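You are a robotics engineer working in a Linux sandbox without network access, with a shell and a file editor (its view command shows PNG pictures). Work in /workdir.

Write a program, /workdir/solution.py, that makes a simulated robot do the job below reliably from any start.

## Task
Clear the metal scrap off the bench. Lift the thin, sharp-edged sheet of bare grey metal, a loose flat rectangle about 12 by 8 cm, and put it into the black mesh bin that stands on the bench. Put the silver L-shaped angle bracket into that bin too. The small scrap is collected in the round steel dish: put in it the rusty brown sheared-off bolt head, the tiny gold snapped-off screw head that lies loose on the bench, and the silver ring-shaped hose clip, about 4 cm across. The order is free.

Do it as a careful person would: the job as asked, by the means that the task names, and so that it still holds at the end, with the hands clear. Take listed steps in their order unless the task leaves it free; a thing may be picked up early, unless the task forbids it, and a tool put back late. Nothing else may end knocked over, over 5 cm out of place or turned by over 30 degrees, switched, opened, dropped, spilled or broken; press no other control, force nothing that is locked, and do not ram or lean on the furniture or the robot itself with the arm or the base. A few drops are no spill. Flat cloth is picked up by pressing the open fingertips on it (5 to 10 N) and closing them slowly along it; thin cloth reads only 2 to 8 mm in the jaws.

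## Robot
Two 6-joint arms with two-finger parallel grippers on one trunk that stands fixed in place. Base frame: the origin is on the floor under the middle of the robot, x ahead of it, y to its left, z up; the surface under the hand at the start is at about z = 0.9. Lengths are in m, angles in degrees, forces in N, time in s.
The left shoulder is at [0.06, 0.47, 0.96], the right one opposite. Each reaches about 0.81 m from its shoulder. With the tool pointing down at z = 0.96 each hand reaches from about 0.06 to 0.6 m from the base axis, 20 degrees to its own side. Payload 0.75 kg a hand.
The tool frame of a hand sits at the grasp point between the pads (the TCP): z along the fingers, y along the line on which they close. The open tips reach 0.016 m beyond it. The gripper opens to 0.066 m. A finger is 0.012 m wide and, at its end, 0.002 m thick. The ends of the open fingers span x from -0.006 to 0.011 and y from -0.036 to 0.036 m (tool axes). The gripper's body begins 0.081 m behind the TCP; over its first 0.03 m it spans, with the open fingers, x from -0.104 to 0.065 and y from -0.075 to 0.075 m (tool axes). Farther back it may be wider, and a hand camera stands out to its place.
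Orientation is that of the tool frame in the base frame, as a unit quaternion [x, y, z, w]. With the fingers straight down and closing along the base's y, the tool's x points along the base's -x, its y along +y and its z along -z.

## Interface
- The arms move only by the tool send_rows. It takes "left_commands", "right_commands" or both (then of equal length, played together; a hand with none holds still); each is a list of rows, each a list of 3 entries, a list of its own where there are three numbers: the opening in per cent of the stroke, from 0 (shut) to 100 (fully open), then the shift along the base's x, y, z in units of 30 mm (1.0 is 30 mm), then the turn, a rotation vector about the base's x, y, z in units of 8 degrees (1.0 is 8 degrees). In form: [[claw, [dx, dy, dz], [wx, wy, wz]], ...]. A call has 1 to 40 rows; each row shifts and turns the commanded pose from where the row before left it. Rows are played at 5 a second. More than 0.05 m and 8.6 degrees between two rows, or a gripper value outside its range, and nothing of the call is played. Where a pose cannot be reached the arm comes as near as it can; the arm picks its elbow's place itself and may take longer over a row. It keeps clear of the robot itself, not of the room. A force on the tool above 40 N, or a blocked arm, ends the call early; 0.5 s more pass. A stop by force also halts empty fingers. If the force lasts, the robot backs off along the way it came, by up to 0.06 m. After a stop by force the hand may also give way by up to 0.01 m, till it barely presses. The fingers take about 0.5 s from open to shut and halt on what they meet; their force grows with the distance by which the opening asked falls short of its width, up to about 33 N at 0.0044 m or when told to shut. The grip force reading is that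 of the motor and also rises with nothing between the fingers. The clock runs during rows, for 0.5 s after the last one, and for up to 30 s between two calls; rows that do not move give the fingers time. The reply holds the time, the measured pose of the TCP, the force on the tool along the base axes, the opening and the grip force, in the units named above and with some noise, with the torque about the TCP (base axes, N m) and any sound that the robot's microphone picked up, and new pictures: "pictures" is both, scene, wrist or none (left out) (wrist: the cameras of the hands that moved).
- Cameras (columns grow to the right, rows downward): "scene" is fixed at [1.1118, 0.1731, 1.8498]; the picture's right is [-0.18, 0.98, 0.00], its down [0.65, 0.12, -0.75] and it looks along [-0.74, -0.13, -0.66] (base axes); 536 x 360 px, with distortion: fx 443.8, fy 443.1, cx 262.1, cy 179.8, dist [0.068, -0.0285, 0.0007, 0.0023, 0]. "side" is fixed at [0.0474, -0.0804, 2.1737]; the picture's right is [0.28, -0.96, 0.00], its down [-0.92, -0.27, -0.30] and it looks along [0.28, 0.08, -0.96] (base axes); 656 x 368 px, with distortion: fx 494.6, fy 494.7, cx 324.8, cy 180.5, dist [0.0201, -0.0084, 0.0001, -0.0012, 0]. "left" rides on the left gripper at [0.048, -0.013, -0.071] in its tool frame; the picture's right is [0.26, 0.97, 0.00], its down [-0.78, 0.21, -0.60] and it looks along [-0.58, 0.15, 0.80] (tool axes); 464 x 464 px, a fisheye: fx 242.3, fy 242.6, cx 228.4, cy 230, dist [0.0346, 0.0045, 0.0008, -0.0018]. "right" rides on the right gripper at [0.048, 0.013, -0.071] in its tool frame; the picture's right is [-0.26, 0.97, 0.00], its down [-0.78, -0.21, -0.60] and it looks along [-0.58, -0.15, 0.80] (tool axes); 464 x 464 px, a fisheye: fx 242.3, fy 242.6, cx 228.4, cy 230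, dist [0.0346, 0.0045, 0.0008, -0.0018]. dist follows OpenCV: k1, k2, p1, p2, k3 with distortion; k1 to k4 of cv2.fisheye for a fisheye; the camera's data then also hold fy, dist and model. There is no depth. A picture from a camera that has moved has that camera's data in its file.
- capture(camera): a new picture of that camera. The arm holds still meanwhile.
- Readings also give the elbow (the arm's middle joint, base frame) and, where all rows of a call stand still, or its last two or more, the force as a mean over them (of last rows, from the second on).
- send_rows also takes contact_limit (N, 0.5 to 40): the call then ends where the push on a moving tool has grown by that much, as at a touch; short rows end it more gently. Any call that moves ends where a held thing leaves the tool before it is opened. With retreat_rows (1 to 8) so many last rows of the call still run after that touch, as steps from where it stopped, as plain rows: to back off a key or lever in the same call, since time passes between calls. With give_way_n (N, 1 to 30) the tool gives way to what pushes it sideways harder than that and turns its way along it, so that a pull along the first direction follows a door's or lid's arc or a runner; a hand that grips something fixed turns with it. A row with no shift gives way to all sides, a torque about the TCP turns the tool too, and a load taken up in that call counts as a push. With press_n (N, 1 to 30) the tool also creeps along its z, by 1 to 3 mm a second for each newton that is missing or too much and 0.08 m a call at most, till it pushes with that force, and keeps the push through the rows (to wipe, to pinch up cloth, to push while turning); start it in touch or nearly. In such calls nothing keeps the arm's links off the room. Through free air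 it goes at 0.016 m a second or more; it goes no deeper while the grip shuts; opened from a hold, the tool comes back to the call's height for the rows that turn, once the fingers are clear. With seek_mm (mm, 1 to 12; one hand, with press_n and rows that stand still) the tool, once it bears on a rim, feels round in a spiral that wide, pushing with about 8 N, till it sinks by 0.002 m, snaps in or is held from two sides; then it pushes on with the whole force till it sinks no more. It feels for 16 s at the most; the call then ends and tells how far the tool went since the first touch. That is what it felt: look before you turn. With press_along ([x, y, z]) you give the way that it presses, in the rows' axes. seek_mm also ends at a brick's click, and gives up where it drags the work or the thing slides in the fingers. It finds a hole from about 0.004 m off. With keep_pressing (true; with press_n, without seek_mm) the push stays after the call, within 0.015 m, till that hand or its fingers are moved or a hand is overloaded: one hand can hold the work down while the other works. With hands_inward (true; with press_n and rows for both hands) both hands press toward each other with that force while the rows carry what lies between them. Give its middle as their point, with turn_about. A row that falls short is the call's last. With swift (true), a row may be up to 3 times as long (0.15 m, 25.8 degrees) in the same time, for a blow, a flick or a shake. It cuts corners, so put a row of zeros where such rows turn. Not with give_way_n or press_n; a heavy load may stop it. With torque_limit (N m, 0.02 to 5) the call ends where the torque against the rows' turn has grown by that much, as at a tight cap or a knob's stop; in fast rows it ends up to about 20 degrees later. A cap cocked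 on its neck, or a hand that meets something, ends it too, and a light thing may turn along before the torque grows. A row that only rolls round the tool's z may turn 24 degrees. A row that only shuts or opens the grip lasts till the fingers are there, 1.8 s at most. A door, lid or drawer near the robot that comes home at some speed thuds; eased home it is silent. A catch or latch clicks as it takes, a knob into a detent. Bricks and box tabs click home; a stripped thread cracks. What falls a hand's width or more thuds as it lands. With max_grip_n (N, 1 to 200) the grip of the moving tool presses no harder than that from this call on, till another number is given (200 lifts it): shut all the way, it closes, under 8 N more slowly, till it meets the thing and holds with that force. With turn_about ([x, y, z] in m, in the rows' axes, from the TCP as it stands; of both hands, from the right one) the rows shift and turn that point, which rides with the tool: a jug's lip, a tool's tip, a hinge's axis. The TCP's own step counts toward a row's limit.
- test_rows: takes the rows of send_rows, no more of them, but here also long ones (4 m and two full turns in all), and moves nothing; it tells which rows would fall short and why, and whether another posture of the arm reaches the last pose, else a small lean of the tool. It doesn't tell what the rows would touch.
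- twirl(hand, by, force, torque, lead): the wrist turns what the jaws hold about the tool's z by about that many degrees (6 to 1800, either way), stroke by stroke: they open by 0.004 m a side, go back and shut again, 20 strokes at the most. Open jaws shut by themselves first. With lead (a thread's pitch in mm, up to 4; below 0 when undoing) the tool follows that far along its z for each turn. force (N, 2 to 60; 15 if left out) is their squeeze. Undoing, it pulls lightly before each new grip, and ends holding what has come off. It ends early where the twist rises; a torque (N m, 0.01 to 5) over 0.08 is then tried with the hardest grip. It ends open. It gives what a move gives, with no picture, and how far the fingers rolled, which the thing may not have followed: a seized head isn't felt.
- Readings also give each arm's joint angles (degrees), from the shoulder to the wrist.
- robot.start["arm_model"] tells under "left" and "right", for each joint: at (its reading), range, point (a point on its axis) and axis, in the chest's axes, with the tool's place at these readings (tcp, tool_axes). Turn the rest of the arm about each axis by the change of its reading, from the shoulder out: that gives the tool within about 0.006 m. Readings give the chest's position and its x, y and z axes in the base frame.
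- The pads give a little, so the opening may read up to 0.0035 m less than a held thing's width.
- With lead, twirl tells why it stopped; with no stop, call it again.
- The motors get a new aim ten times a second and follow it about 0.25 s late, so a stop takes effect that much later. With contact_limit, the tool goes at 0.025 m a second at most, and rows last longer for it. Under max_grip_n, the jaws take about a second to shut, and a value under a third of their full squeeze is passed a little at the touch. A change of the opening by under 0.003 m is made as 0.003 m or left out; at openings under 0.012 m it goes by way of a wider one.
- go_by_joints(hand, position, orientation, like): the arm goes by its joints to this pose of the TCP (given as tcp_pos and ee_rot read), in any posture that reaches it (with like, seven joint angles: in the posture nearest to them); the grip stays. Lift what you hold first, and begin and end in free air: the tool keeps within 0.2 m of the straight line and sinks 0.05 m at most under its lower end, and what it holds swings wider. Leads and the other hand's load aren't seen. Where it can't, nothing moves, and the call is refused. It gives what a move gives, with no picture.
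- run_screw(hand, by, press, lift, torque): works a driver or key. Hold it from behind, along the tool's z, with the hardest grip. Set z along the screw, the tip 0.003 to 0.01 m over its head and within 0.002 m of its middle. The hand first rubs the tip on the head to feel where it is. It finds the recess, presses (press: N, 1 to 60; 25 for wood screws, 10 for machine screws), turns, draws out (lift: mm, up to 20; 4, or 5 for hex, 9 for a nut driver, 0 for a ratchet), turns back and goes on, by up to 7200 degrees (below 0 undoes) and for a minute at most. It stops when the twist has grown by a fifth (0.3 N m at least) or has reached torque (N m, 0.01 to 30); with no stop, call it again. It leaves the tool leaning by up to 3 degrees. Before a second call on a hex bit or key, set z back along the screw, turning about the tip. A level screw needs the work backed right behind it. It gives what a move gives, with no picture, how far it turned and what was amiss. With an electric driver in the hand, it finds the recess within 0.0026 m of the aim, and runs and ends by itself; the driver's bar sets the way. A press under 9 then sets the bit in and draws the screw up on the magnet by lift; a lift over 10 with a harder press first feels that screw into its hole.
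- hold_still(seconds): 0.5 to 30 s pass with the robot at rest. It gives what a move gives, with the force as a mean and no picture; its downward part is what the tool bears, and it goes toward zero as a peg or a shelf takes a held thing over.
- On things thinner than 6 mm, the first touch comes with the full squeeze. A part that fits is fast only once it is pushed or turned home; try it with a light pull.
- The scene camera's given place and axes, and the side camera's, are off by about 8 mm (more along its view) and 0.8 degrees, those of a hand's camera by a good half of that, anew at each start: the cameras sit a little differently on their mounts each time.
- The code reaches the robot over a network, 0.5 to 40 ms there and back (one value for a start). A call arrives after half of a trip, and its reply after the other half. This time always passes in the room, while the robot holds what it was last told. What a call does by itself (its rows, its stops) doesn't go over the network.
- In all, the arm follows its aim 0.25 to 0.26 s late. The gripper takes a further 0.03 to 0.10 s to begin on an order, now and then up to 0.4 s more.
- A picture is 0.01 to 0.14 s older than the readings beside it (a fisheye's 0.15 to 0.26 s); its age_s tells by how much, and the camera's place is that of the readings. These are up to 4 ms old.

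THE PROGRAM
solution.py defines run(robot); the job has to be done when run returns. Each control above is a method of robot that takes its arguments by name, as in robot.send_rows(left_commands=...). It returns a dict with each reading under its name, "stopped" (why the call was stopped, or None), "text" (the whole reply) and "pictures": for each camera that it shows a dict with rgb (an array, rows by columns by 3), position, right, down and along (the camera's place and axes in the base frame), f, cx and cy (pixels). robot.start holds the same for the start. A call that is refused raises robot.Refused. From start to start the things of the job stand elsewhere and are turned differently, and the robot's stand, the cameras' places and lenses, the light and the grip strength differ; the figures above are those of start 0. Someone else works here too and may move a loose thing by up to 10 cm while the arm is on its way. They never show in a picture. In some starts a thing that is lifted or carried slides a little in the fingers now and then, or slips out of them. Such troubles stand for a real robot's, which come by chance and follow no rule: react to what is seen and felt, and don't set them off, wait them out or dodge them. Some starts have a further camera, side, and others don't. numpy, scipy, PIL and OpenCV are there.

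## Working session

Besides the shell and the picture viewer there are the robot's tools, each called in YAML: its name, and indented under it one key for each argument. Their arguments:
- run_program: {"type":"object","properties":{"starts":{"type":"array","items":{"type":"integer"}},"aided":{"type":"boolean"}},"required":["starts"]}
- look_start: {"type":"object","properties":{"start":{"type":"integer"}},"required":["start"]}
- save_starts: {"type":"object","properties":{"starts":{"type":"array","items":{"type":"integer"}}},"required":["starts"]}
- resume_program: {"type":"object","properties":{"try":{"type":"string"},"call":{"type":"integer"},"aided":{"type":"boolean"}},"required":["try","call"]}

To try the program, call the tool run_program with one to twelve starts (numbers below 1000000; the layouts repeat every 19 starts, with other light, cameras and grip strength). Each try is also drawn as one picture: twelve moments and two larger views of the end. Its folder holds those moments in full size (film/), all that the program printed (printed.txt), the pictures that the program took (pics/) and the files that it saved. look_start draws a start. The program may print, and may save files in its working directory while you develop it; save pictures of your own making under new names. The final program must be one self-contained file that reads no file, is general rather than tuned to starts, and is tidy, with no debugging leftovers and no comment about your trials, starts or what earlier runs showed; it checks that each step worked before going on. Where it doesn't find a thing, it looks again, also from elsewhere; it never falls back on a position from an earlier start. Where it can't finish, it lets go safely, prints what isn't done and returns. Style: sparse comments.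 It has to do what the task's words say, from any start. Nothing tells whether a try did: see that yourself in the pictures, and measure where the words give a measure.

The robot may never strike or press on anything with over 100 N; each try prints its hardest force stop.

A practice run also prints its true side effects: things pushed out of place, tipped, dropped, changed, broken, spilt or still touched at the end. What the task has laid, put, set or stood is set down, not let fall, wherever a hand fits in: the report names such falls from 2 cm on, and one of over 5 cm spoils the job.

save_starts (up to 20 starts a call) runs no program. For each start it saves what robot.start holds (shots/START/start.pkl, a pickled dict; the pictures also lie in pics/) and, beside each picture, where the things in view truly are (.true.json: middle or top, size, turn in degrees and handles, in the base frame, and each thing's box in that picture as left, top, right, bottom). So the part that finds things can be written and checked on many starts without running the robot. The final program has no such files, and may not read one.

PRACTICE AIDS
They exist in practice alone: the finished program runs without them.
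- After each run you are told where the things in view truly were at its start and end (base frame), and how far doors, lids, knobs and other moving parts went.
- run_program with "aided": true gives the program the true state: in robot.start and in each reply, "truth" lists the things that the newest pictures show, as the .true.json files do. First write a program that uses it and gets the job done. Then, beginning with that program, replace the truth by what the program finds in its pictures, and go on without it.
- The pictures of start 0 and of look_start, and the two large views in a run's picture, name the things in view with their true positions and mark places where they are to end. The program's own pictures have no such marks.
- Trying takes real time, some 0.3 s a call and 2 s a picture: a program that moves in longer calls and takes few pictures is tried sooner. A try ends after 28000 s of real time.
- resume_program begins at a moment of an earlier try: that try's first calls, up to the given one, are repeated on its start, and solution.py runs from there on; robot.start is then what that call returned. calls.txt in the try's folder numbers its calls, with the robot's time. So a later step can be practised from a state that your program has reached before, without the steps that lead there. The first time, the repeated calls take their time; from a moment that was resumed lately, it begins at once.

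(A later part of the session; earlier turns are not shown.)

```bash
cd /workdir && cat src/c_arm.py src/d_scout.py dev/log.py
```

```text
# ---------------------------------------------------------------- arms

class Room:
    """What the arms have to keep clear of."""

    def __init__(self):
        self.bin = None
        self.dish = None
        self.edge = STAND_FRONT + 0.05
        self.lumps = {}

    def bin_gap(self, pts):
        if self.bin is None:
            return np.full(pts.shape[:-1], 1.0)
        here = np.stack([norm(pts[..., :2] - self.bin) - BIN_FOOT, pts[..., 2] - BENCH], -1)
        wall = np.array([BIN_RIM - BIN_FOOT, BIN_HEIGHT])
        along = np.clip(here @ wall / (wall @ wall), 0, 1)
        return norm(here - along[..., None] * wall) - 0.004

    def low_gap(self, pts, skip=()):
        """Distance to the dish and to what lies about, each taken as an upright cylinder."""
        lumps = dict(self.lumps)
        if self.dish is not None:
            lumps["dish"] = (self.dish, DISH_RIM + 0.003, DISH_HEIGHT)
        gap = np.full(pts.shape[:-1], 1.0)
        for name, (xy, radius, height) in lumps.items():
            if name not in skip:
                gap = np.minimum(gap, corner_gap(norm(pts[..., :2] - xy) - radius, pts[..., 2] - BENCH - height))
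        return gap

    def top_gap(self, pts):
        bench = corner_gap(self.edge - pts[..., 0], pts[..., 2] - BENCH)
        stand = corner_gap(pts[..., 0] - STAND_FRONT, pts[..., 2] - STAND_TOP)
        return np.minimum(bench, stand)


def corner_gap(a, b):
    return np.where((a > 0) & (b > 0), np.hypot(a, b), np.maximum(a, b))


class Arm:
    LIMITS = np.array([[-150, 150], [-98, 66], [10, 170], [-160, 160], [12, 122], [-162, 162]], float)
    BODY = np.array([
        [0.017, 0.06, -0.09, 0.02], [-0.017, 0.06, -0.09, 0.02], [0.017, -0.06, -0.09, 0.02],
        [-0.017, -0.06, -0.09, 0.02], [0, 0.025, -0.09, 0.034], [0, -0.025, -0.09, 0.034],
        [0.046, 0, -0.08, 0.023], [-0.098, 0.014, -0.117, 0.02], [-0.098, -0.014, -0.117, 0.02],
        [-0.06, 0, -0.128, 0.026], [0, 0, -0.13, 0.036], [0, 0, -0.165, 0.042], [0, 0, -0.2, 0.043]])
    NO_LOAD = np.zeros((0, 4))

    def __init__(self, robot, side, room):
        self.robot, self.side, self.room = robot, side, room
        model = robot.start["arm_model"][side]
        joints = np.array(model["point"], float)
        upper = joints[3] - joints[1]
        self.shoulder = joints[1] + robot.start["chest position"]
        self.lengths = norm(upper), norm(joints[5] - joints[3]), norm(model["tcp"] - joints[5])
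        self.crank = math.degrees(math.atan2(upper[0], upper[2])) - model["at"][1]
        self.other = None
        self.claw = 100.0
        self.load = self.NO_LOAD
        self.taken_at = None
        self.read(robot.start)
        self.aim, self.aim_rot = self.pos.copy(), self.rot.copy()
        self.home = self.pos.copy(), self.rot.copy()

    def read(self, reply):
        self.pos = np.array(reply[self.side + "_tcp_pos"], float)
        self.rot = Rotation.from_quat(reply[self.side + "_ee_rot"]).as_matrix()
        self.force = np.array(reply[self.side + "_ft_force"], float)
        self.width = float(reply[self.side + "_grip_width"])

    def heading_to(self, xy):
        return float(bearing(xy[:2] - self.shoulder[:2]))

    def forward(self, q):
        """Elbow, wrist, TCP and tool axes for rows of joint angles."""
        waist = turn(2, q[..., 0])
        elbow = self.shoulder + self.lengths[0] * (waist @ turn(1, q[..., 1] + self.crank))[..., 2]
        fore = waist @ turn(1, q[..., 1] + q[..., 2])
        wrist = elbow + self.lengths[1] * fore[..., 2]
        rot = fore @ turn(2, q[..., 3]) @ turn(1, q[..., 4]) @ turn(2, q[..., 5])
        return elbow, wrist, wrist + self.lengths[2] * rot[..., 2], rot

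    def inverse(self, pos, rot):
        """Joint angles with the elbow up, and whether they lie well within the joints' ranges."""
        a, b, c = self.lengths
        w = pos - c * rot[..., 2] - self.shoulder
        d = norm(w)
        bend = np.arccos(np.clip((d * d - a * a - b * b) / (2 * a * b), -1, 1))
        upper = np.arctan2(norm(w[..., :2]), w[..., 2]) - np.arctan2(b * np.sin(bend), a + b * np.cos(bend))
        waist, fore = bearing(w), np.degrees(upper + bend)
        m = np.swapaxes(turn(2, waist) @ turn(1, fore), -1, -2) @ rot
        lift = np.degrees(upper) - self.crank
        q = np.stack([waist, lift, fore - lift, bearing(m[..., 2]),
                      np.degrees(np.arccos(np.clip(m[..., 2, 2], -1, 1))),
                      np.degrees(np.arctan2(m[..., 2, 1], -m[..., 2, 0]))], -1)
        return q, self.within(q) & (d < a + b - 0.008) & (norm(w[..., :2]) > 0.09)

    def within(self, q):
        return np.all((q >= self.LIMITS[:, 0]) & (q <= self.LIMITS[:, 1]), -1)

    def spheres(self, q, opening=None, load=None):
        """Centres and radii of balls that cover the forearm, the hand and its load."""
        half = (self.width if opening is None else opening) / 2
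        fingers = [[0, s * (half + y), z, r] for s in (-1, 1)
                   for y, z, r in ((0.001, 0.01, 0.007), (0.004, -0.01, 0.013), (0.012, -0.042, 0.026))]
        hand = np.vstack([fingers, self.BODY, self.load if load is None else load])
        elbow, wrist, pos, rot = self.forward(q)
        steps = np.linspace(0, 0.88, 8)[:, None]
        fore = elbow[..., None, :] + steps * (wrist - elbow)[..., None, :]
        centres = np.concatenate([pos[..., None, :] + hand[:, :3] @ np.swapaxes(rot, -1, -2), fore], -2)
        return centres, np.concatenate([hand[:, 3], np.full(len(steps), 0.035)])

    def gaps(self, q, opening=None, load=None, skip=()):
        """Free space toward the bin, the low things, and the bench and stand."""
        pts, radii = self.spheres(q, opening, load)
        room = self.room
        return np.stack([(g - radii).min(-1) for g in
                         (room.bin_gap(pts), room.low_gap(pts, skip), room.top_gap(pts))], -1)

    def rate(self, pos, rot, opening=STROKE, load=NO_LOAD, skip=(), margin=0.018):
        """How awkward each pose is for this arm; infinite where it can't be taken safely."""
        q, reached = self.inverse(pos, rot)
        cost = np.full(reached.shape, np.inf)
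        q = q[reached]
        to_bin, to_things, _ = self.gaps(q, opening, load, skip).T
        strain = np.maximum([(0.07 - to_bin) / 0.02, (0.015 - to_things) / 0.007, (45 - q[:, 2]) / 15,
                             np.abs(q[:, 3]) / 120, np.abs(q[:, 5]) / 120], 0)
        cost[reached] = np.where((to_bin > margin) & (to_things > 0), (strain ** 2).sum(0), np.inf)
        return cost

    def room_to_move(self, q):
        tcp = self.forward(q)[2]
        apart = norm(tcp - self.other.pos) - 0.24
        over_bench = tcp[..., 0] - self.room.edge if len(self.load) else np.ones_like(apart)
        return np.concatenate([self.gaps(q), apart[..., None], over_bench[..., None]], -1)

    def plan(self, goal):
        """Joint-space corners of a short free path, by way of up to two resting postures."""
        start = self.inverse(self.aim, self.aim_rot)[0]
        ends = self.room_to_move(np.array([start, goal]))
        reach, height, lean, heading = grid([0.22, 0.32, 0.42, 0.5], [1.0, 1.08, 1.2, 1.33], [0, 30, 65],
                                            np.linspace(start[0], goal[0], 5).tolist()
                                            + [start[0] - 20, start[0] + 20, goal[0] - 20, goal[0] + 20]).T
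        vias, ok = self.inverse(at(self.shoulder[:2] + reach[:, None] * toward(heading), height),
                                tool_frame(heading, lean))
        vias = vias[ok]
        vias = np.vstack([np.c_[vias[:, :5], np.full(len(vias), roll)] for roll in (start[5], goal[5])])

        def cost(a, b):
            return norm((a - b) * [1, 1, 1, 0.5, 0.5, 0.2])

        for margin in (0.045, 0.03, 0.018):
            wanted = np.array([margin, 0.03, 0.03, 0.03, 0.04])

            def free(a, b, gap_a, gap_b):
                t = np.linspace(0, 1, int(cost(a, b) / 2.0) + 3)[:, None]
                ease = np.clip(cost(a, b) * np.array([t, 1 - t]) / 25.0 - 0.4, 0, 1)
                need = np.minimum(*(np.minimum(g, wanted) * (1 - e) + wanted * e for g, e in zip((gap_a, gap_b), ease)))
                return np.all(self.room_to_move(a + t * (b - a)) >= need - 0.004)

            if free(start, goal, *ends):
                return [start, goal]
            open_vias = vias[np.all(self.room_to_move(vias) >= wanted, -1)]
            open_vias = open_vias[np.argsort(cost(start, open_vias) + cost(open_vias, goal))][:250]
            first, last = [], []
            for via in open_vias:
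                out, back = free(start, via, ends[0], wanted), free(via, goal, wanted, ends[1])
                if out and back:
                    return [start, via, goal]
                first += [via] * bool(out)
                last += [via] * bool(back)
            pairs = sorted(itertools.product(first[:30], last[:30]),
                           key=lambda v: cost(start, v[0]) + cost(*v) + cost(v[1], goal))
            for a, b in pairs[:300]:
                if free(a, b, wanted, wanted):
                    return [start, a, b, goal]
        raise Setback("no free path for the %s arm" % self.side)

    def play(self, poses):
        """Sends the poses as rows, then a row of rest."""
        poses = list(poses)
        poses.append(poses[-1])
        for i in range(0, len(poses), 40):
            rows, before = [], (self.aim, self.aim_rot)
            for pos, rot in poses[i:i + 40]:
                rows.append([self.claw, ((pos - self.aim) / 0.03).tolist(),
                             (turn_between(self.aim_rot, rot) / 8.0).tolist()])
                self.aim, self.aim_rot = pos, rot
            try:
                reply = self.robot.send_rows(**{self.side + "_commands": rows})
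            except self.robot.Refused as refusal:
                self.aim, self.aim_rot = before
                raise Setback("a move of the %s arm was refused: %s" % (self.side, refusal))
            self.read(reply)
            if reply["stopped"]:
                self.aim, self.aim_rot = self.pos.copy(), self.rot.copy()
                raise Setback("the %s arm was stopped: %s" % (self.side, reply["stopped"]))
        return reply

    def follow(self, corners, step=0.03):
        poses = []
        for a, b in zip(corners, corners[1:]):
            _, _, pos, rot = self.forward(np.linspace(a, b, 25))
            swing = max(norm(turn_between(r0, r1)) for r0, r1 in zip(rot, rot[1:]))
            count = math.ceil(24 * max(norm(np.diff(pos, axis=0)).max() / step, swing / 7.0, 0.01))
            _, _, pos, rot = self.forward(np.linspace(a, b, count + 1)[1:])
            poses += list(zip(pos, rot)) + [(pos[-1], rot[-1])]
        self.play(poses[:-1])

    def travel(self, pos, rot):
        self.follow(self.plan(self.inverse(np.asarray(pos, float), rot)[0]), 0.022 if len(self.load) else 0.03)

    def shift(self, by, step=0.015):
        """Moves the aim along a straight line."""
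        count = max(1, math.ceil(norm(by) / step))
        self.play((self.aim + np.asarray(by) * (i + 1) / count, self.aim_rot) for i in range(count))

    def settle(self, pos, tolerance=0.002, tries=3):
        """Works the soft arm to a place by its readings."""
        for _ in range(tries):
            if norm(pos - self.pos) > tolerance:
                self.shift(pos - self.pos)

    def rise(self, z):
        """Goes straight up till the readings show that height."""
        self.shift(max(z - self.aim[2], 0.0) * UP, 0.012)
        for _ in range(2):
            if self.pos[2] < z - 0.004:
                self.shift((z - self.pos[2]) * UP)

    def feel(self, way, expected, early=0.012, late=0.014):
        """Creeps along a line till something holds the hand back near the expected place, then eases off."""
        trail = []
        for _ in range(40):
            aside = expected - self.pos
            ahead = aside @ way
            if ahead < -late:
                break
            trail.append(((self.aim - self.pos) @ way, self.pos @ way, -self.force @ way))
            LOG("feel", round(ahead * 1e3, 1), np.round(np.array(trail[-1]) * [1e3, 1e3, 1], 1), np.round((aside - ahead * way) * 1e3, 1))
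            if len(trail) > 2 and ahead < early:
                lag, gone, push = np.subtract(trail[-1], trail[-3])
                if gone < 0.0018 and push > 3.0 or gone < 0.0006 and trail[-1][0] > 0.009:
                    self.shift(-lag * way)
                    return True
            stride = np.clip((ahead - early) / 2, 0.003, 0.012)
            self.shift(stride * way + np.clip(0.6 * (aside - ahead * way), -0.004, 0.004))
        return False

    def jaws(self, opening):
        self.claw = float(np.clip(100.0 * opening / STROKE, 0, 100))
        self.play([(self.aim, self.aim_rot)] * 3)

    def park(self):
        if norm(self.aim - self.home[0]) > 0.001:
            self.travel(*self.home)

    def take_turn(self):
        self.other.park()


# ---------------------------------------------------------------- keeping track

FINDERS = {"clip": find_clip, "bolt": find_bolt, "screw": find_screw, "bracket": find_bracket, "sheet": find_sheet}
BULK = {"clip": (0.029, 0.012), "bolt": (0.009, 0.009), "screw": (0.006, 0.008), "bracket": (0.033, 0.05)}


class Scout:
    """Takes the pictures and keeps the best knowledge of where everything is."""

    def __init__(self, robot, room, arms):
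        self.robot, self.room, self.arms = robot, room, arms
        self.leads, self.misleads = {}, {name: [] for name in FINDERS}
        self.bins, self.edges, self.bin_in_scene, self.dish_doubt = [], [], None, 1.0
        self.open_jaws, self.mounts, self.sample_views = {arm: [] for arm in arms}, {}, {}
        self.stations = []
        self.cells = at(grid(np.arange(0.22, 0.67, 0.025), np.arange(-0.72, 0.73, 0.025)), BENCH)
        self.unseen = np.ones(len(self.cells))

    def begin(self):
        pictures = self.robot.start["pictures"]
        for camera in ("scene", "side"):
            if camera in pictures:
                self.overview(camera, pictures[camera])
        for arm in self.arms:
            self.scan(arm, self.hand_view(arm, pictures[arm.side]), FINDERS)

    def fixed_view(self, camera, picture=None):
        picture = picture or self.robot.capture(camera=camera)["pictures"][camera]
        balls = [ball for arm in self.arms for ball in zip(*arm.spheres(arm.inverse(arm.pos, arm.rot)[0]))]
        return View(picture, self.room, balls=balls)

    def hand_view(self, arm, picture=None):
        if picture is None:
            arm.read(self.robot.hold_still(seconds=0.5))
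            picture = self.robot.capture(camera=arm.side)["pictures"][arm.side]
        shots = self.open_jaws[arm]
        if arm.width > STROKE - 0.001 and (len(shots) < 4 or arm not in self.mounts):
            shots.append(np.asarray(picture["rgb"], np.float32)[..., :3].mean(-1))
            mount = camera_mount(picture, arm.pos, arm.rot, np.max(shots, 0))
            if mount is not None:
                self.mounts[arm] = mount
        view = View(picture, self.room, (arm.pos, arm.rot, arm.width), self.mounts.get(arm, np.zeros(3)))
        self.sample_views.setdefault(arm, view)
        return view

    def overview(self, camera="scene", picture=None):
        """Finds the edge, the bin, the dish and the sheet in a fixed camera's picture."""
        view, middle = self.fixed_view(camera, picture), np.array([0.3, 0.0])
        self.note_edge(find_edge(view, 0.0, 0.5), 0.02)
        seen = find_bin(view, middle, 0.6)
        if seen:
            self.note_bin(seen)
            if camera == "scene":
                self.bin_in_scene = seen.xy
        self.note_dish(find_dish(view, middle, 0.6))
        self.note("sheet", find_sheet(view, middle, 0.6))

    def note_edge(self, edge, doubt):
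        if edge[2] > 0.85 and abs(edge[1]) < 0.15:
            self.edges.append((edge[0], doubt ** -2))
            places, weights = zip(*self.edges)
            self.room.edge = np.average(places, weights=weights)

    def note_bin(self, seen):
        self.bins.append((seen.xy, seen.doubt ** -2))
        places, weights = zip(*self.bins)
        self.room.bin = np.average(places, 0, weights)

    def note_dish(self, seen):
        if seen is None:
            return
        moved = self.room.dish is not None and norm(seen.xy - self.room.dish) > 2 * (seen.doubt + self.dish_doubt)
        if seen.doubt < self.dish_doubt or (moved and seen.quality > 0.75):
            self.room.dish, self.dish_doubt = seen.xy, seen.doubt

    def check_bin(self):
        """Follows the bin in the scene camera; tells whether it has been moved."""
        seen = find_bin(self.fixed_view("scene"), self.room.bin, 0.14)
        if seen is None:
            return False
        before, self.bin_in_scene = self.bin_in_scene, seen.xy
        if before is None or norm(seen.xy - before) < 0.02:
            return False
        seen.xy, self.bins = self.room.bin + seen.xy - before, []
        self.note_bin(seen)
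        return True

    def surroundings(self, view):
        """Brings the edge, the bin and the dish up to date from a hand's picture."""
        room, here = self.room, view.hand[0]
        if view.pos[0] > room.edge:
            reach = norm(here - [room.edge, here[1], BENCH])
            self.note_edge(find_edge(view, here[1], 0.12, (room.edge - 0.06, room.edge + 0.06)), 0.003 + 0.06 * reach)
        seen = find_bin(view, *((here, 0.35) if room.bin is None else (room.bin, 0.05)))
        if seen and seen.quality > 0.8 and view.pos[2] < BENCH + BIN_HEIGHT:
            self.note_bin(seen)
        self.note_dish(find_dish(view, *((here, 0.35) if room.dish is None else (room.dish, 0.13))))

    def on_bench(self, sightings):
        room = self.room
        return [s for s in sightings if s.xy[0] > room.edge - 0.01 - s.doubt
                and (room.dish is None or norm(s.xy - room.dish) > DISH_RIM - 0.005)
                and (room.bin is None or norm(s.xy - room.bin) > BIN_FOOT - 0.01)]

    def trust(self, name, seen):
        if seen is None:
            return -1.0
        return seen.quality - 6 * seen.doubt - 0.25 * sum(norm(seen.xy - xy) < 0.035 for xy in self.misleads[name])

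    def note(self, name, sightings):
        known = [self.leads.get(name)]
        self.set_lead(name, max(known + self.on_bench(sightings), key=lambda s: self.trust(name, s)))

    def set_lead(self, name, seen):
        self.leads[name] = seen
        self.room.lumps.pop(name, None)
        if seen is not None and name in BULK:
            self.room.lumps[name] = (seen.xy, *BULK[name])

    def lose(self, name, near):
        """Forgets a thing's place, so that the next search begins round there."""
        self.set_lead(name, None)
        self.unseen = 0.3 + 2 * np.exp(-(norm(self.cells[:, :2] - near[:2]) / 0.15) ** 2)

    def in_sight(self, arm, pos, rot):
        """Which cells of the bench the open hand's camera shows well from a pose."""
        view = self.sample_views[arm]
        from_pos, from_rot, _ = view.hand
        eye = pos + rot @ from_rot.T @ (view.pos - from_pos)
        shown = np.isfinite(view.sample(view.clear, from_pos + (self.cells - pos) @ rot @ from_rot.T))
        return (shown & ~behind_bin(self.room, eye, self.cells) & (norm(self.cells - eye) < 0.36)
                & (self.cells[:, 0] > self.room.edge - 0.02))

    def scan(self, arm, view, names):
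        self.surroundings(view)
        for name in names:
            self.note(name, FINDERS[name](view, arm.pos, 0.25))
        self.unseen[self.in_sight(arm, arm.pos, arm.rot)] *= 0.25

    def next_station(self):
        """The arm and pose that show most of what has been seen least."""
        options = []
        for arm in self.arms:
            x, y, swing, lean, height = grid(np.arange(self.room.edge + 0.02, 0.6, 0.075), np.arange(-0.6, 0.61, 0.1),
                                             [-70, -35, 0, 35, 70], [0, 20], [0.15]).T
            pos = np.c_[x, y, BENCH + TIP + height]
            rot = tool_frame(bearing(pos - arm.shoulder) + swing, lean)
            cost = arm.rate(pos, rot, margin=0.05)
            for i in np.flatnonzero(np.isfinite(cost)):
                repeats = sum(norm(pos[i] - p) < 0.06 and norm(turn_between(r, rot[i])) < 30 for p, r in self.stations)
                effort = 1 + 0.1 * cost[i] + 0.5 * norm(pos[i] - arm.pos) + repeats
                options.append((self.unseen @ self.in_sight(arm, pos[i], rot[i]) / effort, arm, pos[i], rot[i]))
        return max(options, key=lambda option: option[0])[1:]

    def search(self, names, looks=14):
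        """Looks over the bench, from ever new places, till the named things and both containers are found."""
        for _ in range(looks):
            missing = [name for name in names if self.trust(name, self.leads.get(name)) < 0.5]
            if not missing and self.room.bin is not None and self.room.dish is not None:
                return
            arm, pos, rot = self.next_station()
            self.stations.append((pos, rot))
            arm.take_turn()
            arm.travel(pos, rot)
            self.scan(arm, self.hand_view(arm), names)
            LOG("search", arm.side, pos.round(2), {n: (s.xy.round(3), round(s.quality, 2)) for n, s in self.leads.items() if s and n in names})

    def spot(self, arm, name, near, span, view=None, floor=BENCH):
        """The thing as the hand's camera shows it close by, or None."""
        view = view or self.hand_view(arm)
        found = FINDERS[name](view, near, span) if floor == BENCH else FINDERS[name](view, near, span, floor)
        found = [s for s in found if norm(s.xy - near[:2]) < span]
        return max(self.on_bench(found) if floor == BENCH else found, key=lambda s: s.quality, default=None)

    def steady(self, arm, name):
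        """Looks till the thing is seen twice in the same place, since someone may be moving it."""
        expected, last = self.leads[name].xy, None
        for _ in range(5):
            view = self.hand_view(arm)
            seen = self.spot(arm, name, expected, 0.15, view)
            LOG("steady", name, seen and (seen.xy.round(4), round(seen.quality, 2), round(seen.yaw), seen.lie))
            if seen and last and norm(seen.xy - last.xy) < 0.003:
                self.surroundings(view)
                self.set_lead(name, seen)
                return seen, view
            last = seen
        self.misleads[name].append(expected)
        self.lose(name, expected)
        raise Setback("the %s is not where it was seen" % name)


_LOG = []
_N = [0]
def LOG(*a):
    _LOG.append("%d " % _N[0] + " ".join(str(x) for x in a).replace("np.float64", "").replace("array", "").replace("(", "").replace(")", ""))
class _Robot:
    def __init__(self, r): self._r = r; self.start = r.start; self.Refused = r.Refused
    def __getattr__(self, k):
        f = getattr(self._r, k)
        def g(**kw):
            _N[0] += 1
            r = f(**kw)
            if "heard" in r.get("text", ""): LOG("heard", r["text"].split("heard")[1][:30].split("\n")[0])
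            return r
        return g
_run = run
def run(robot):
    np.set_printoptions(suppress=True, linewidth=200)
    import builtins, traceback, pickle
    views = {}
    init = View.__init__
    def keep(self, picture, room, hand=None, mount=np.zeros(3), balls=()):
        init(self, picture, room, hand, mount, balls)
        views[_N[0]] = dict(pic={k: v for k, v in picture.items() if k not in ("rgb", "truth")}, room=dict(room.__dict__), hand=hand, mount=mount, balls=balls)
    View.__init__ = keep
    def pr(*a):
        LOG("PRINT", *a); builtins.print(*a)
    globals()["print"] = pr
    try:
        _run(_Robot(robot))
    except Exception:
        LOG(traceback.format_exc()); builtins.print(traceback.format_exc()[-300:])
    open("log.txt", "w").write("\n".join(_LOG) + "\n")
    pickle.dump(views, open("views.pkl", "wb"))
```

```bash
cd /workdir && cat src/e_job.py
```

```text
# ---------------------------------------------------------------- the job

HOVER = 0.075
CARRY = 0.068
JAW_OPENING = {"clip": STROKE, "bolt": 0.036, "screw": 0.032, "bracket": STROKE}
HELD_WIDTH = {"clip": (0.03, 0.053), "bolt": (0.005, 0.019), "screw": (0.001, 0.014), "bracket": (0.0008, 0.04),
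              "sheet": (0.0008, 0.007)}
DISH_SPOTS = {"clip": (0.018, 0.0), "bolt": (-0.024, 0.02), "screw": (-0.024, -0.02)}
SHEET_INSET = 0.015
PINCH_PITCH, PINCH_HEIGHT = 12.0, 0.016


def upright_poses(leans):
    heading, lean = grid(np.arange(0, 360, 7.5), leans).T
    return heading, lean, tool_frame(heading, lean)


def tcp_over(xy, rot, floor=BENCH):
    """The TCP that has the lowest part of the fingertips on the floor at that place."""
    tilt = -rot[..., 2, 0]
    bite = (0.001 + 0.004 * np.clip(3 * tilt, -1, 1))[..., None] * rot[..., 0] + (TIP - 0.003) * rot[..., 2]
    return at(xy - bite[..., :2], floor - TIP * rot[..., 2, 2] + 0.007 * np.abs(tilt))


def bracket_holds(seen):
    """Places to pinch the bracket: point, closing direction, height of the fingertips and a cost."""
    holds = {"flat": [([0.0015, 0, 0.03], [1, 0, 0], 0.016, 0), ([0.0015, 0, 0.03], [0, 1, 0], 0.016, 3)],
             "on edge": [([0.0015, 0, 0.025], [1, 0, 0], 0.01, 0), ([0.025, 0, 0.0015], [0, 0, 1], 0.01, 0)],
             "tent": [([0, 0, 0], [0, 1, 0], 0.01, 0)]}[seen.lie]
    ends = [bracket_points(np.array([point, np.add(point, way)]), seen.lie, seen.xy, seen.yaw) for point, way, *_ in holds]
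    return [(a[:2], float(bearing(b - a)), *hold[2:]) for (a, b), hold in zip(ends, holds)]


def bracket_balls(seen):
    pts = [[0.0015, y, d][::s] for s in (1, -1) for y in (-0.009, 0.009) for d in (0.008, 0.025, 0.042)]
    return np.c_[bracket_points(np.array(pts), seen.lie, seen.xy, seen.yaw), np.full(len(pts), 0.013)]


class Grasp:
    def __init__(self, arm, cost, pos, rot, hold=0):
        self.arm, self.cost, self.pos, self.rot, self.hold = arm, cost, pos, rot, hold


class Job:
    def __init__(self, robot):
        self.robot, self.room = robot, Room()
        self.arms = Arm(robot, "left", self.room), Arm(robot, "right", self.room)
        self.arms[0].other, self.arms[1].other = self.arms[::-1]
        self.scout = Scout(robot, self.room, self.arms)
        self.done = set()

    # -- choosing poses

    def grasp_for(self, arm, name, seen):
        """The arm's best way to take a thing from above."""
        heading, lean, rot = upright_poses([-20, -10, 0, 10, 20, 28])
        opening, options = JAW_OPENING[name], []
        holds = bracket_holds(seen) if name == "bracket" else [(seen.xy, seen.yaw + 90, 0.0, 0)]
        for hold, (xy, closing, height, penalty) in enumerate(holds):
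            pos = tcp_over(xy, rot, BENCH + height)
            skew = np.abs(wrap(heading + 90 - closing, 180))
            cost = penalty + (lean / 16) ** 2 + arm.rate(pos, rot, opening, skip=(name,))
            cost += 0.5 * arm.rate(pos + HOVER * UP, rot, skip=(name,))
            cost += 3 * ramp(self.room.edge + 0.008 - pos[:, 0] + np.abs(rot[:, 0, 1]) * opening / 2, 0, 0.015)
            if name == "clip":
                cost += np.where(skew < 40, (skew / 30) ** 2, np.inf)
            if name == "bracket":
                cost += np.where(skew < 16, (skew / 6) ** 2, np.inf)
            i = np.argmin(cost)
            options.append(Grasp(arm, cost[i], pos[i], rot[i], hold))
        return min(options, key=lambda grasp: grasp.cost)

    def setting_pose(self, arm, xy, floor, opening, load, leans, skip=()):
        heading, lean, rot = upright_poses(leans)
        pos = tcp_over(xy, rot, floor)
        cost = ((lean - leans[0]) / 16) ** 2 + arm.rate(pos, rot, opening, load, skip)
        cost += 0.5 * arm.rate(pos + HOVER * UP, rot, STROKE, load, skip)
        cost += norm(Rotation.from_matrix(rot @ arm.aim_rot.T).as_rotvec()) ** 2 * 0.3
        i = np.argmin(cost)
        return Grasp(arm, cost[i], pos[i], rot[i])

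    def dish_pose(self, arm, name):
        return self.setting_pose(arm, self.room.dish + DISH_SPOTS[name], BENCH + DISH_FLOOR, JAW_OPENING[name],
                                 Arm.NO_LOAD, [0, -10, 10, 20, 28], ("dish", name))

    def bin_poses(self, arm, load):
        """The pose to come in from, above the rim, and the deepest safe pose to let go; None if there is none."""
        centre, rim = self.room.bin, BENCH + BIN_HEIGHT
        lean, swing, short, z, slant = grid(np.arange(10, 71, 10), [-24, -12, 0, 12, 24], np.arange(-0.02, 0.11, 0.015),
                                            rim + np.arange(-0.12, 0.1, 0.015), [0, 1]).T
        heading = arm.heading_to(centre) + swing
        pos, rot = at(centre - short[:, None] * toward(heading), z), tool_frame(heading, lean)
        balls = pos[:, None] + load[:, :3] @ np.swapaxes(rot, -1, -2)
        inside = (norm(balls[..., :2] - centre) + load[:, 3]).max(-1) < BIN_RIM - 0.028
        way = UP - slant[:, None] * rot[..., 2]
        climb_out = np.maximum(rim + 0.05 - (balls[..., 2] - load[:, 3]).min(-1), 0.0)
        entry = pos + way * (climb_out / way[:, 2])[:, None]
        pos, rot, entry = pos[inside], rot[inside], entry[inside]
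        cost = (pos[:, 2] - rim) / 0.025
        for t in np.linspace(0, 1, 5):
            cost += arm.rate(pos + t * (entry - pos), rot, 0.04, load, margin=0.03) / 5
        i = np.argmin(cost)
        return (entry[i], pos[i], rot[i]) if np.isfinite(cost[i]) else None

    def delivers(self, arm, name):
        if name in DISH_SPOTS:
            return self.dish_pose(arm, name).cost < 25
        load = SHEET_LOAD if name == "sheet" else np.c_[0.035 * circle(6), np.tile([0.015, 0.018], (6, 1))]
        return self.bin_poses(arm, load) is not None

    def choose_grasp(self, name):
        grasps = [self.grasp_for(arm, name, self.scout.leads[name]) for arm in self.arms]
        grasps = [grasp for grasp in grasps if np.isfinite(grasp.cost)]
        if not grasps:
            near = self.scout.leads[name].xy
            self.scout.misleads[name].append(near)
            self.scout.lose(name, near)
            raise Setback("no hand gets at the %s" % name)
        return min(grasps, key=lambda grasp: grasp.cost + (0 if self.delivers(grasp.arm, name) else 12))

    # -- taking from above

    def hover(self, name):
        """Brings a hand over the thing, as often as its place or the best way to it changes."""
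        grasp = self.choose_grasp(name)
        for _ in range(5):
            arm = grasp.arm
            arm.take_turn()
            LOG("hover", name, arm.side, round(grasp.cost, 1), grasp.pos.round(3), np.degrees(np.arccos(-grasp.rot[2, 2])).round(), bearing(-grasp.rot[:, 0]).round(), grasp.hold)
            arm.travel(grasp.pos + HOVER * UP, grasp.rot)
            self.scout.steady(arm, name)
            self.scout.check_bin()
            there, grasp = grasp, self.choose_grasp(name)
            if (grasp.arm is arm and norm(grasp.pos - there.pos) < 0.025
                    and norm(turn_between(there.rot, grasp.rot)) < 25):
                break
        return grasp

    def aim_at(self, grasp, name, floor=None):
        """Corrects the grasp's place by a new picture; gives up if the thing has gone from there."""
        arm, before = grasp.arm, self.scout.leads[name]
        view = self.scout.hand_view(arm)
        if floor is not None:
            view.pos = view.pos + (BENCH - floor) * UP
        seen = self.scout.spot(arm, name, before.xy, 0.04, view)
        LOG("aim", name, arm.pos.round(4), seen and (seen.xy.round(4), round(seen.quality, 2), round(seen.yaw)))
        if seen is None or norm(seen.xy - before.xy) > 0.02:
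            raise Setback("the %s has moved from under the hand" % name)
        self.scout.set_lead(name, seen)
        xy = bracket_holds(seen)[grasp.hold][0] if name == "bracket" and seen.lie == before.lie else seen.xy
        grasp.pos = at(tcp_over(xy, grasp.rot), grasp.pos[2])

    def take(self, name):
        grasp = self.hover(name)
        arm = grasp.arm
        arm.take_turn()
        arm.jaws(JAW_OPENING[name])
        arm.travel(grasp.pos + 0.045 * UP, grasp.rot)
        self.aim_at(grasp, name)
        if name == "bracket":
            for height in (0.025, 0.008, 0.0):
                arm.shift(at(grasp.pos - arm.pos, grasp.pos[2] + height - arm.aim[2]))
        else:
            arm.shift(at(grasp.pos - arm.pos, grasp.pos[2] + 0.022 - arm.aim[2]))
            self.aim_at(grasp, name)
            if not arm.feel(-UP, grasp.pos):
                raise Setback("the fingers felt no bench under the %s" % name)
            for _ in range(4):
                self.aim_at(grasp, name, BENCH + arm.pos[2] - grasp.pos[2])
                miss = at(grasp.pos - arm.pos, 0.0)
                LOG("miss", (miss @ arm.rot * 1e3).round(1))
                if np.all(np.abs(miss @ arm.rot)[:2] < [0.002, 0.005]):
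                    break
                arm.shift(miss)
        self.grip(arm, name, self.load_of(arm, name))
        arm.rise(grasp.pos[2] + CARRY)
        self.check_hold(arm, name)
        return arm

    def load_of(self, arm, name):
        seen = self.scout.leads[name]
        if name == "bracket":
            balls = bracket_balls(seen)
        else:
            radius = max(BULK[name][0] - 0.006, 0.0)
            balls = np.c_[at(seen.xy + radius * circle(8), BENCH + 0.006), np.full(8, 0.006)]
        return np.c_[(balls[:, :3] - arm.pos) @ arm.rot, balls[:, 3]]

    def grip(self, arm, name, load):
        arm.jaws(0.0)
        LOG("grip", name, arm.width)
        low, high = HELD_WIDTH[name]
        if not low < arm.width < high:
            raise Setback("the jaws missed the %s" % name)
        arm.load, arm.taken_at = load, (arm.pos.copy(), arm.aim_rot)
        self.scout.set_lead(name, None)

    def check_hold(self, arm, name):
        if arm.width < HELD_WIDTH[name][0]:
            raise Setback("the %s slipped out of the fingers" % name)

    # -- putting away

    def set_down(self, arm, name, pos):
        """Lowers the held thing till it touches, opens a little and draws the hand up."""
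        arm.shift(at(pos - arm.pos, pos[2] + 0.022 - arm.aim[2]), 0.012)
        arm.feel(-UP, pos, early=0.018)
        self.check_hold(arm, name)
        arm.load = Arm.NO_LOAD
        arm.jaws(arm.width + 0.014)
        arm.rise(pos[2] + HOVER)
        arm.jaws(STROKE)

    def over_dish(self, arm, name):
        """Brings the hand over the thing's spot in the dish and sees that the dish stands still there."""
        for _ in range(6):
            pose = self.dish_pose(arm, name)
            if not np.isfinite(pose.cost):
                raise Setback("the %s hand can't reach the dish" % arm.side)
            arm.travel(pose.pos + (CARRY - DISH_FLOOR) * UP, pose.rot)
            seen = find_dish(self.scout.hand_view(arm), self.room.dish, 0.14)
            LOG("dish", arm.pos.round(3), seen and (seen.xy.round(4), round(seen.quality, 2)))
            if seen is None:
                self.scout.dish_doubt = 1.0
                self.scout.overview()
                continue
            change = seen.xy - self.room.dish
            self.room.dish, self.scout.dish_doubt = seen.xy, seen.doubt
            if norm(change) < 0.004:
                return pose.pos + at(change, 0.0)
        raise Setback("the dish was not found standing still")

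    def in_dish(self, arm, name):
        view = self.scout.hand_view(arm)
        self.scout.note_dish(find_dish(view, self.room.dish, 0.14))
        seen = self.scout.spot(arm, name, self.room.dish, DISH_RIM - 0.008, view, BENCH + DISH_FLOOR)
        LOG("in dish", name, seen and ((seen.xy - self.room.dish).round(3), round(seen.quality, 2)))
        return seen is not None

    def put_in_dish(self, arm, name):
        self.set_down(arm, name, self.over_dish(arm, name))
        self.in_dish(arm, name)

    def put_in_bin(self, arm, name):
        self.scout.check_bin()
        for _ in range(6):
            poses = self.bin_poses(arm, arm.load)
            if poses is None:
                raise Setback("the %s hand can't reach into the bin" % arm.side)
            entry, low, rot = poses
            arm.travel(entry, rot)
            arm.settle(entry, 0.006, 2)
            seen = find_bin(self.scout.hand_view(arm), self.room.bin, 0.13)
            LOG("bin", entry.round(3), low.round(3), np.degrees(np.arccos(-rot[2, 2])).round(), self.room.bin.round(3), seen and (seen.xy.round(3), round(seen.quality, 2)))
            change = np.zeros(2) if seen is None else seen.xy - self.room.bin
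            self.room.bin = self.room.bin + change
            if not self.scout.check_bin() and norm(change) < 0.008:
                break
        else:
            raise Setback("the bin was not found standing still")
        path = low + at(change, 0.0)
        for part in (0.5, 1.0):
            arm.shift(part * (path - arm.pos))
        self.check_hold(arm, name)
        LOG("release", (arm.pos - path).round(3), arm.gaps(arm.inverse(arm.pos, arm.rot)[0]).round(3))
        arm.load = Arm.NO_LOAD
        arm.jaws(0.04)
        for part in (0.5, 1.0):
            arm.shift(part * (entry + at(change, 0.0) - arm.pos))
        arm.jaws(STROKE)
        self.scout.hand_view(arm)

    def hand_over(self, arm, name):
        """Sets the thing down where the other hand can take it."""
        room, sheet = self.room, self.scout.leads.get("sheet")
        spots = grid(np.arange(room.edge + 0.06, 0.5, 0.03), np.arange(-0.3, 0.31, 0.03))
        free = np.minimum(room.low_gap(at(spots, BENCH)), room.bin_gap(at(spots, BENCH)) - 0.03) > 0.06
        if sheet is not None:
            free &= norm(spots - sheet.xy) > 0.12
        taken_pos, taken_rot = arm.taken_at
        lean = math.degrees(math.atan2(-taken_rot[2, 0], -taken_rot[2, 2]))
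        leans, options = [lean] if name == "bracket" else [lean, 0, 10, 20], []
        for xy in spots[free]:
            mine = self.setting_pose(arm, xy, BENCH, JAW_OPENING[name], arm.load, leans)
            theirs = self.setting_pose(arm.other, xy, BENCH, STROKE, Arm.NO_LOAD, [0, 10, 20])
            options.append((mine.cost + 2 * theirs.cost, mine))
        cost, pose = min(options, key=lambda option: option[0], default=(np.inf, None))
        if not np.isfinite(cost):
            raise Setback("there is no place to pass the %s on" % name)
        pos = at(pose.pos, taken_pos[2])
        LOG("hand over", name, pos.round(3), round(cost, 1))
        arm.travel(pos + CARRY * UP, pose.rot)
        self.set_down(arm, name, pos)
        self.scout.lose(name, pos)
        self.scout.scan(arm, self.scout.hand_view(arm), [name])

    # -- the sheet

    def pinch_pose(self, arm, y):
        """The hand level before the bench's edge, one finger over the other, the camera toward the other arm."""
        rot = tool_frame(0.0, 90 - PINCH_PITCH, 90.0 if arm.side == "right" else -90.0)
        return np.array([self.room.edge - 0.01, y, BENCH + PINCH_HEIGHT]), rot

    def choose_pinch(self, sheet):
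        options = []
        for arm in self.arms:
            if self.delivers(arm, "sheet"):
                for y in sheet.xy[1] + np.arange(-0.3, 0.301, 0.02):
                    pos, rot = self.pinch_pose(arm, y)
                    way = pos + np.array([[0.01, 0, 0], [-0.075, 0, 0], [-0.075, 0, 0.1], [0, 0, 0.1]])
                    cost = arm.rate(way, np.tile(rot, (len(way), 1, 1)), skip=("sheet",), margin=0.05).mean()
                    cost += 3 * ramp(0.26 - norm(pos - arm.shoulder), 0, 0.1)
                    drag = self.drag_pose(sheet.xy, np.array([self.room.edge + SHEET_INSET, y]))
                    options.append((cost + drag.cost + abs(y - sheet.xy[1]) / 0.06, arm, y))
        cost, arm, y = min(options, key=lambda option: option[0], default=(np.inf, None, None))
        if not np.isfinite(cost):
            raise Setback("there is no way to take the sheet")
        return arm, y

    def drag_pose(self, start, end):
        heading, lean, rot = upright_poses([0, 10, 20])
        options = []
        for arm in self.arms:
            cost = (lean / 12) ** 2 + sum(arm.rate(tcp_over(xy, rot) + h * UP, rot, 0.0, margin=0.025)
                                          for xy in np.linspace(start, end, 3) for h in (0.003, HOVER)) / 3
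            i = np.argmin(cost)
            options.append(Grasp(arm, cost[i], tcp_over(start, rot[i]), rot[i]))
        return min(options, key=lambda grasp: grasp.cost)

    def view_sheet(self):
        """The sheet and the x of the bench's edge before it, both from one picture taken from above."""
        near, options = self.scout.leads["sheet"].xy, []
        heading, lean, rot = upright_poses([-10, 0, 10, 20])
        eye = rot @ [0.048, 0, -0.071]
        middle = np.array([max(near[0] - 0.02, self.room.edge + 0.03), near[1]])
        pos = at(middle - eye[:, :2] - 0.2 * np.tan(np.radians(lean + 2))[:, None] * toward(heading), BENCH + 0.13)
        for arm in self.arms:
            cost = arm.rate(pos, rot, margin=0.04) + (lean / 12) ** 2 + (wrap(heading) / 45) ** 2 + norm(arm.pos[:2] - near)
            options.append(Grasp(arm, cost.min(), pos[np.argmin(cost)], rot[np.argmin(cost)]))
        pose = min(options, key=lambda option: option.cost)
        if not np.isfinite(pose.cost):
            raise Setback("no hand gets over the sheet")
        arm = pose.arm
        arm.take_turn()
        arm.travel(pose.pos, pose.rot)
        sheet, view = self.scout.steady(arm, "sheet")
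        edge, _, quality = find_edge(view, sheet.xy[1], 0.17, (self.room.edge - 0.05, self.room.edge + 0.05))
        LOG("sheet", arm.side, sheet.xy.round(4), round(edge, 4), round(quality, 2), round(self.room.edge, 4))
        return sheet, edge if quality > 0.4 else None

    def drag_sheet(self, start, end):
        """Presses the shut fingertips on the sheet and slides it."""
        press = np.array([0.012, 0.0]) if end[0] < self.room.edge + 0.04 else np.zeros(2)
        pose = self.drag_pose(start + press, end + press)
        if not np.isfinite(pose.cost):
            raise Setback("no hand can slide the sheet")
        arm = pose.arm
        arm.take_turn()
        arm.travel(pose.pos + HOVER * UP, pose.rot)
        seen, _ = self.scout.steady(arm, "sheet")
        if norm(seen.xy - start) > 0.03:
            return
        arm.jaws(0.0)
        pos = tcp_over(seen.xy + press, pose.rot, BENCH + 0.003)
        arm.shift(pos + 0.022 * UP - arm.aim)
        if not arm.feel(-UP, pos):
            raise Setback("the fingers felt no sheet")
        arm.shift(-0.007 * UP)
        goal = arm.pos[:2] + end - start
        for _ in range(12):
            left = goal - arm.pos[:2]
            LOG("drag", (left * 1e3).round(1), arm.force, round((arm.aim - arm.pos)[2] * 1e3, 1))
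            if abs(left[0]) < 0.0015 and abs(left[1]) < 0.01:
                break
            arm.shift(at(left * min(0.75, 0.05 / norm(left)), 0.0), 0.008)
        arm.rise(pos[2] + 0.05)
        arm.jaws(STROKE)
        seen.xy = seen.xy + end - start

    def take_sheet(self):
        """Slides the sheet part way over the bench's edge and pinches it there by its faces."""
        arm, y = self.choose_pinch(self.scout.leads["sheet"])
        LOG("pinch at", arm.side, round(y, 3))
        for _ in range(7):
            sheet, edge = self.view_sheet()
            inset = sheet.xy[0] - (self.room.edge if edge is None else edge)
            if edge is not None and inset < SHEET_INSET + 0.007 and abs(sheet.xy[1] - y) < 0.03:
                break
            last_leg = edge is not None and inset < 0.075 and abs(sheet.xy[1] - y) < 0.025
            goal = [sheet.xy[0] - inset + SHEET_INSET, sheet.xy[1]] if last_leg else [sheet.xy[0] - inset + 0.052, y]
            self.drag_sheet(sheet.xy, np.array(goal))
        else:
            raise Setback("the sheet would not slide to the edge")
        pos, rot = self.pinch_pose(arm, sheet.xy[1])
        ahead = np.array([1.0, 0.0, 0.0])
        arm.take_turn()
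        arm.travel(pos + [-0.075, 0, 0.09], rot)
        arm.shift([0, 0, -0.09])
        arm.settle(pos - 0.075 * ahead, 0.004, 2)
        arm.shift(0.04 * ahead, 0.01)
        self.scout.hand_view(arm)
        arm.feel(ahead, pos, 0.016, 0.012)
        self.scout.hand_view(arm)
        arm.settle(arm.pos - 0.006 * ahead, 0.002, 3)
        self.grip(arm, "sheet", SHEET_LOAD)
        self.scout.hand_view(arm)
        arm.rise(BENCH + 0.06)
        arm.shift(0.06 * ahead)
        self.check_hold(arm, "sheet")
        return arm

    # -- the whole

    def recover(self, name):
        """Leaves both hands empty, open and clear of the bench."""
        for arm in self.arms:
            if len(arm.load) and arm.width > HELD_WIDTH[name][0]:
                pos, rot = arm.taken_at
                arm.travel(pos + CARRY * UP, rot)
                self.set_down(arm, name, pos)
                self.scout.lose(name, pos)
            elif len(arm.load):
                arm.load = Arm.NO_LOAD
                self.scout.lose(name, arm.pos)
            if arm.pos[2] < BENCH + HOVER:
                arm.jaws(min(arm.width + 0.02, STROKE))
                if arm.rot[2, 2] > -0.5:
                    arm.shift([self.room.edge - 0.085 - arm.pos[0], 0, 0])
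                arm.rise(BENCH + TIP + HOVER)
            if arm.claw < 100:
                arm.jaws(STROKE)

    def clear(self, name):
        """One try at putting a thing where it belongs."""
        self.scout.search([name])
        if self.scout.leads.get(name) is None:
            raise Setback("the %s was not found" % name)
        arm = self.take_sheet() if name == "sheet" else self.take(name)
        if not self.delivers(arm, name):
            return self.hand_over(arm, name)
        (self.put_in_dish if name in DISH_SPOTS else self.put_in_bin)(arm, name)
        self.done.add(name)

    def work(self):
        self.scout.begin()
        self.scout.search(FINDERS)
        for name in FINDERS:
            for _ in range(6):
                try:
                    self.clear(name)
                except Setback as setback:
                    print("%s; looking again" % setback)
                    self.recover(name)
                if name in self.done:
                    break
        for arm in self.arms:
            arm.park()


SHEET_LOAD = np.array([[x, 0, z, 0.016] for x in np.linspace(-0.05, 0.05, 5) for z in (0.0, 0.03, 0.06)])


def run(robot):
    job = Job(robot)
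    with np.errstate(invalid="ignore"):
        job.work()
    missing = [name for name in FINDERS if name not in job.done]
    print("Not done: " + ", ".join(missing) if missing else "All the scrap is cleared.")
```

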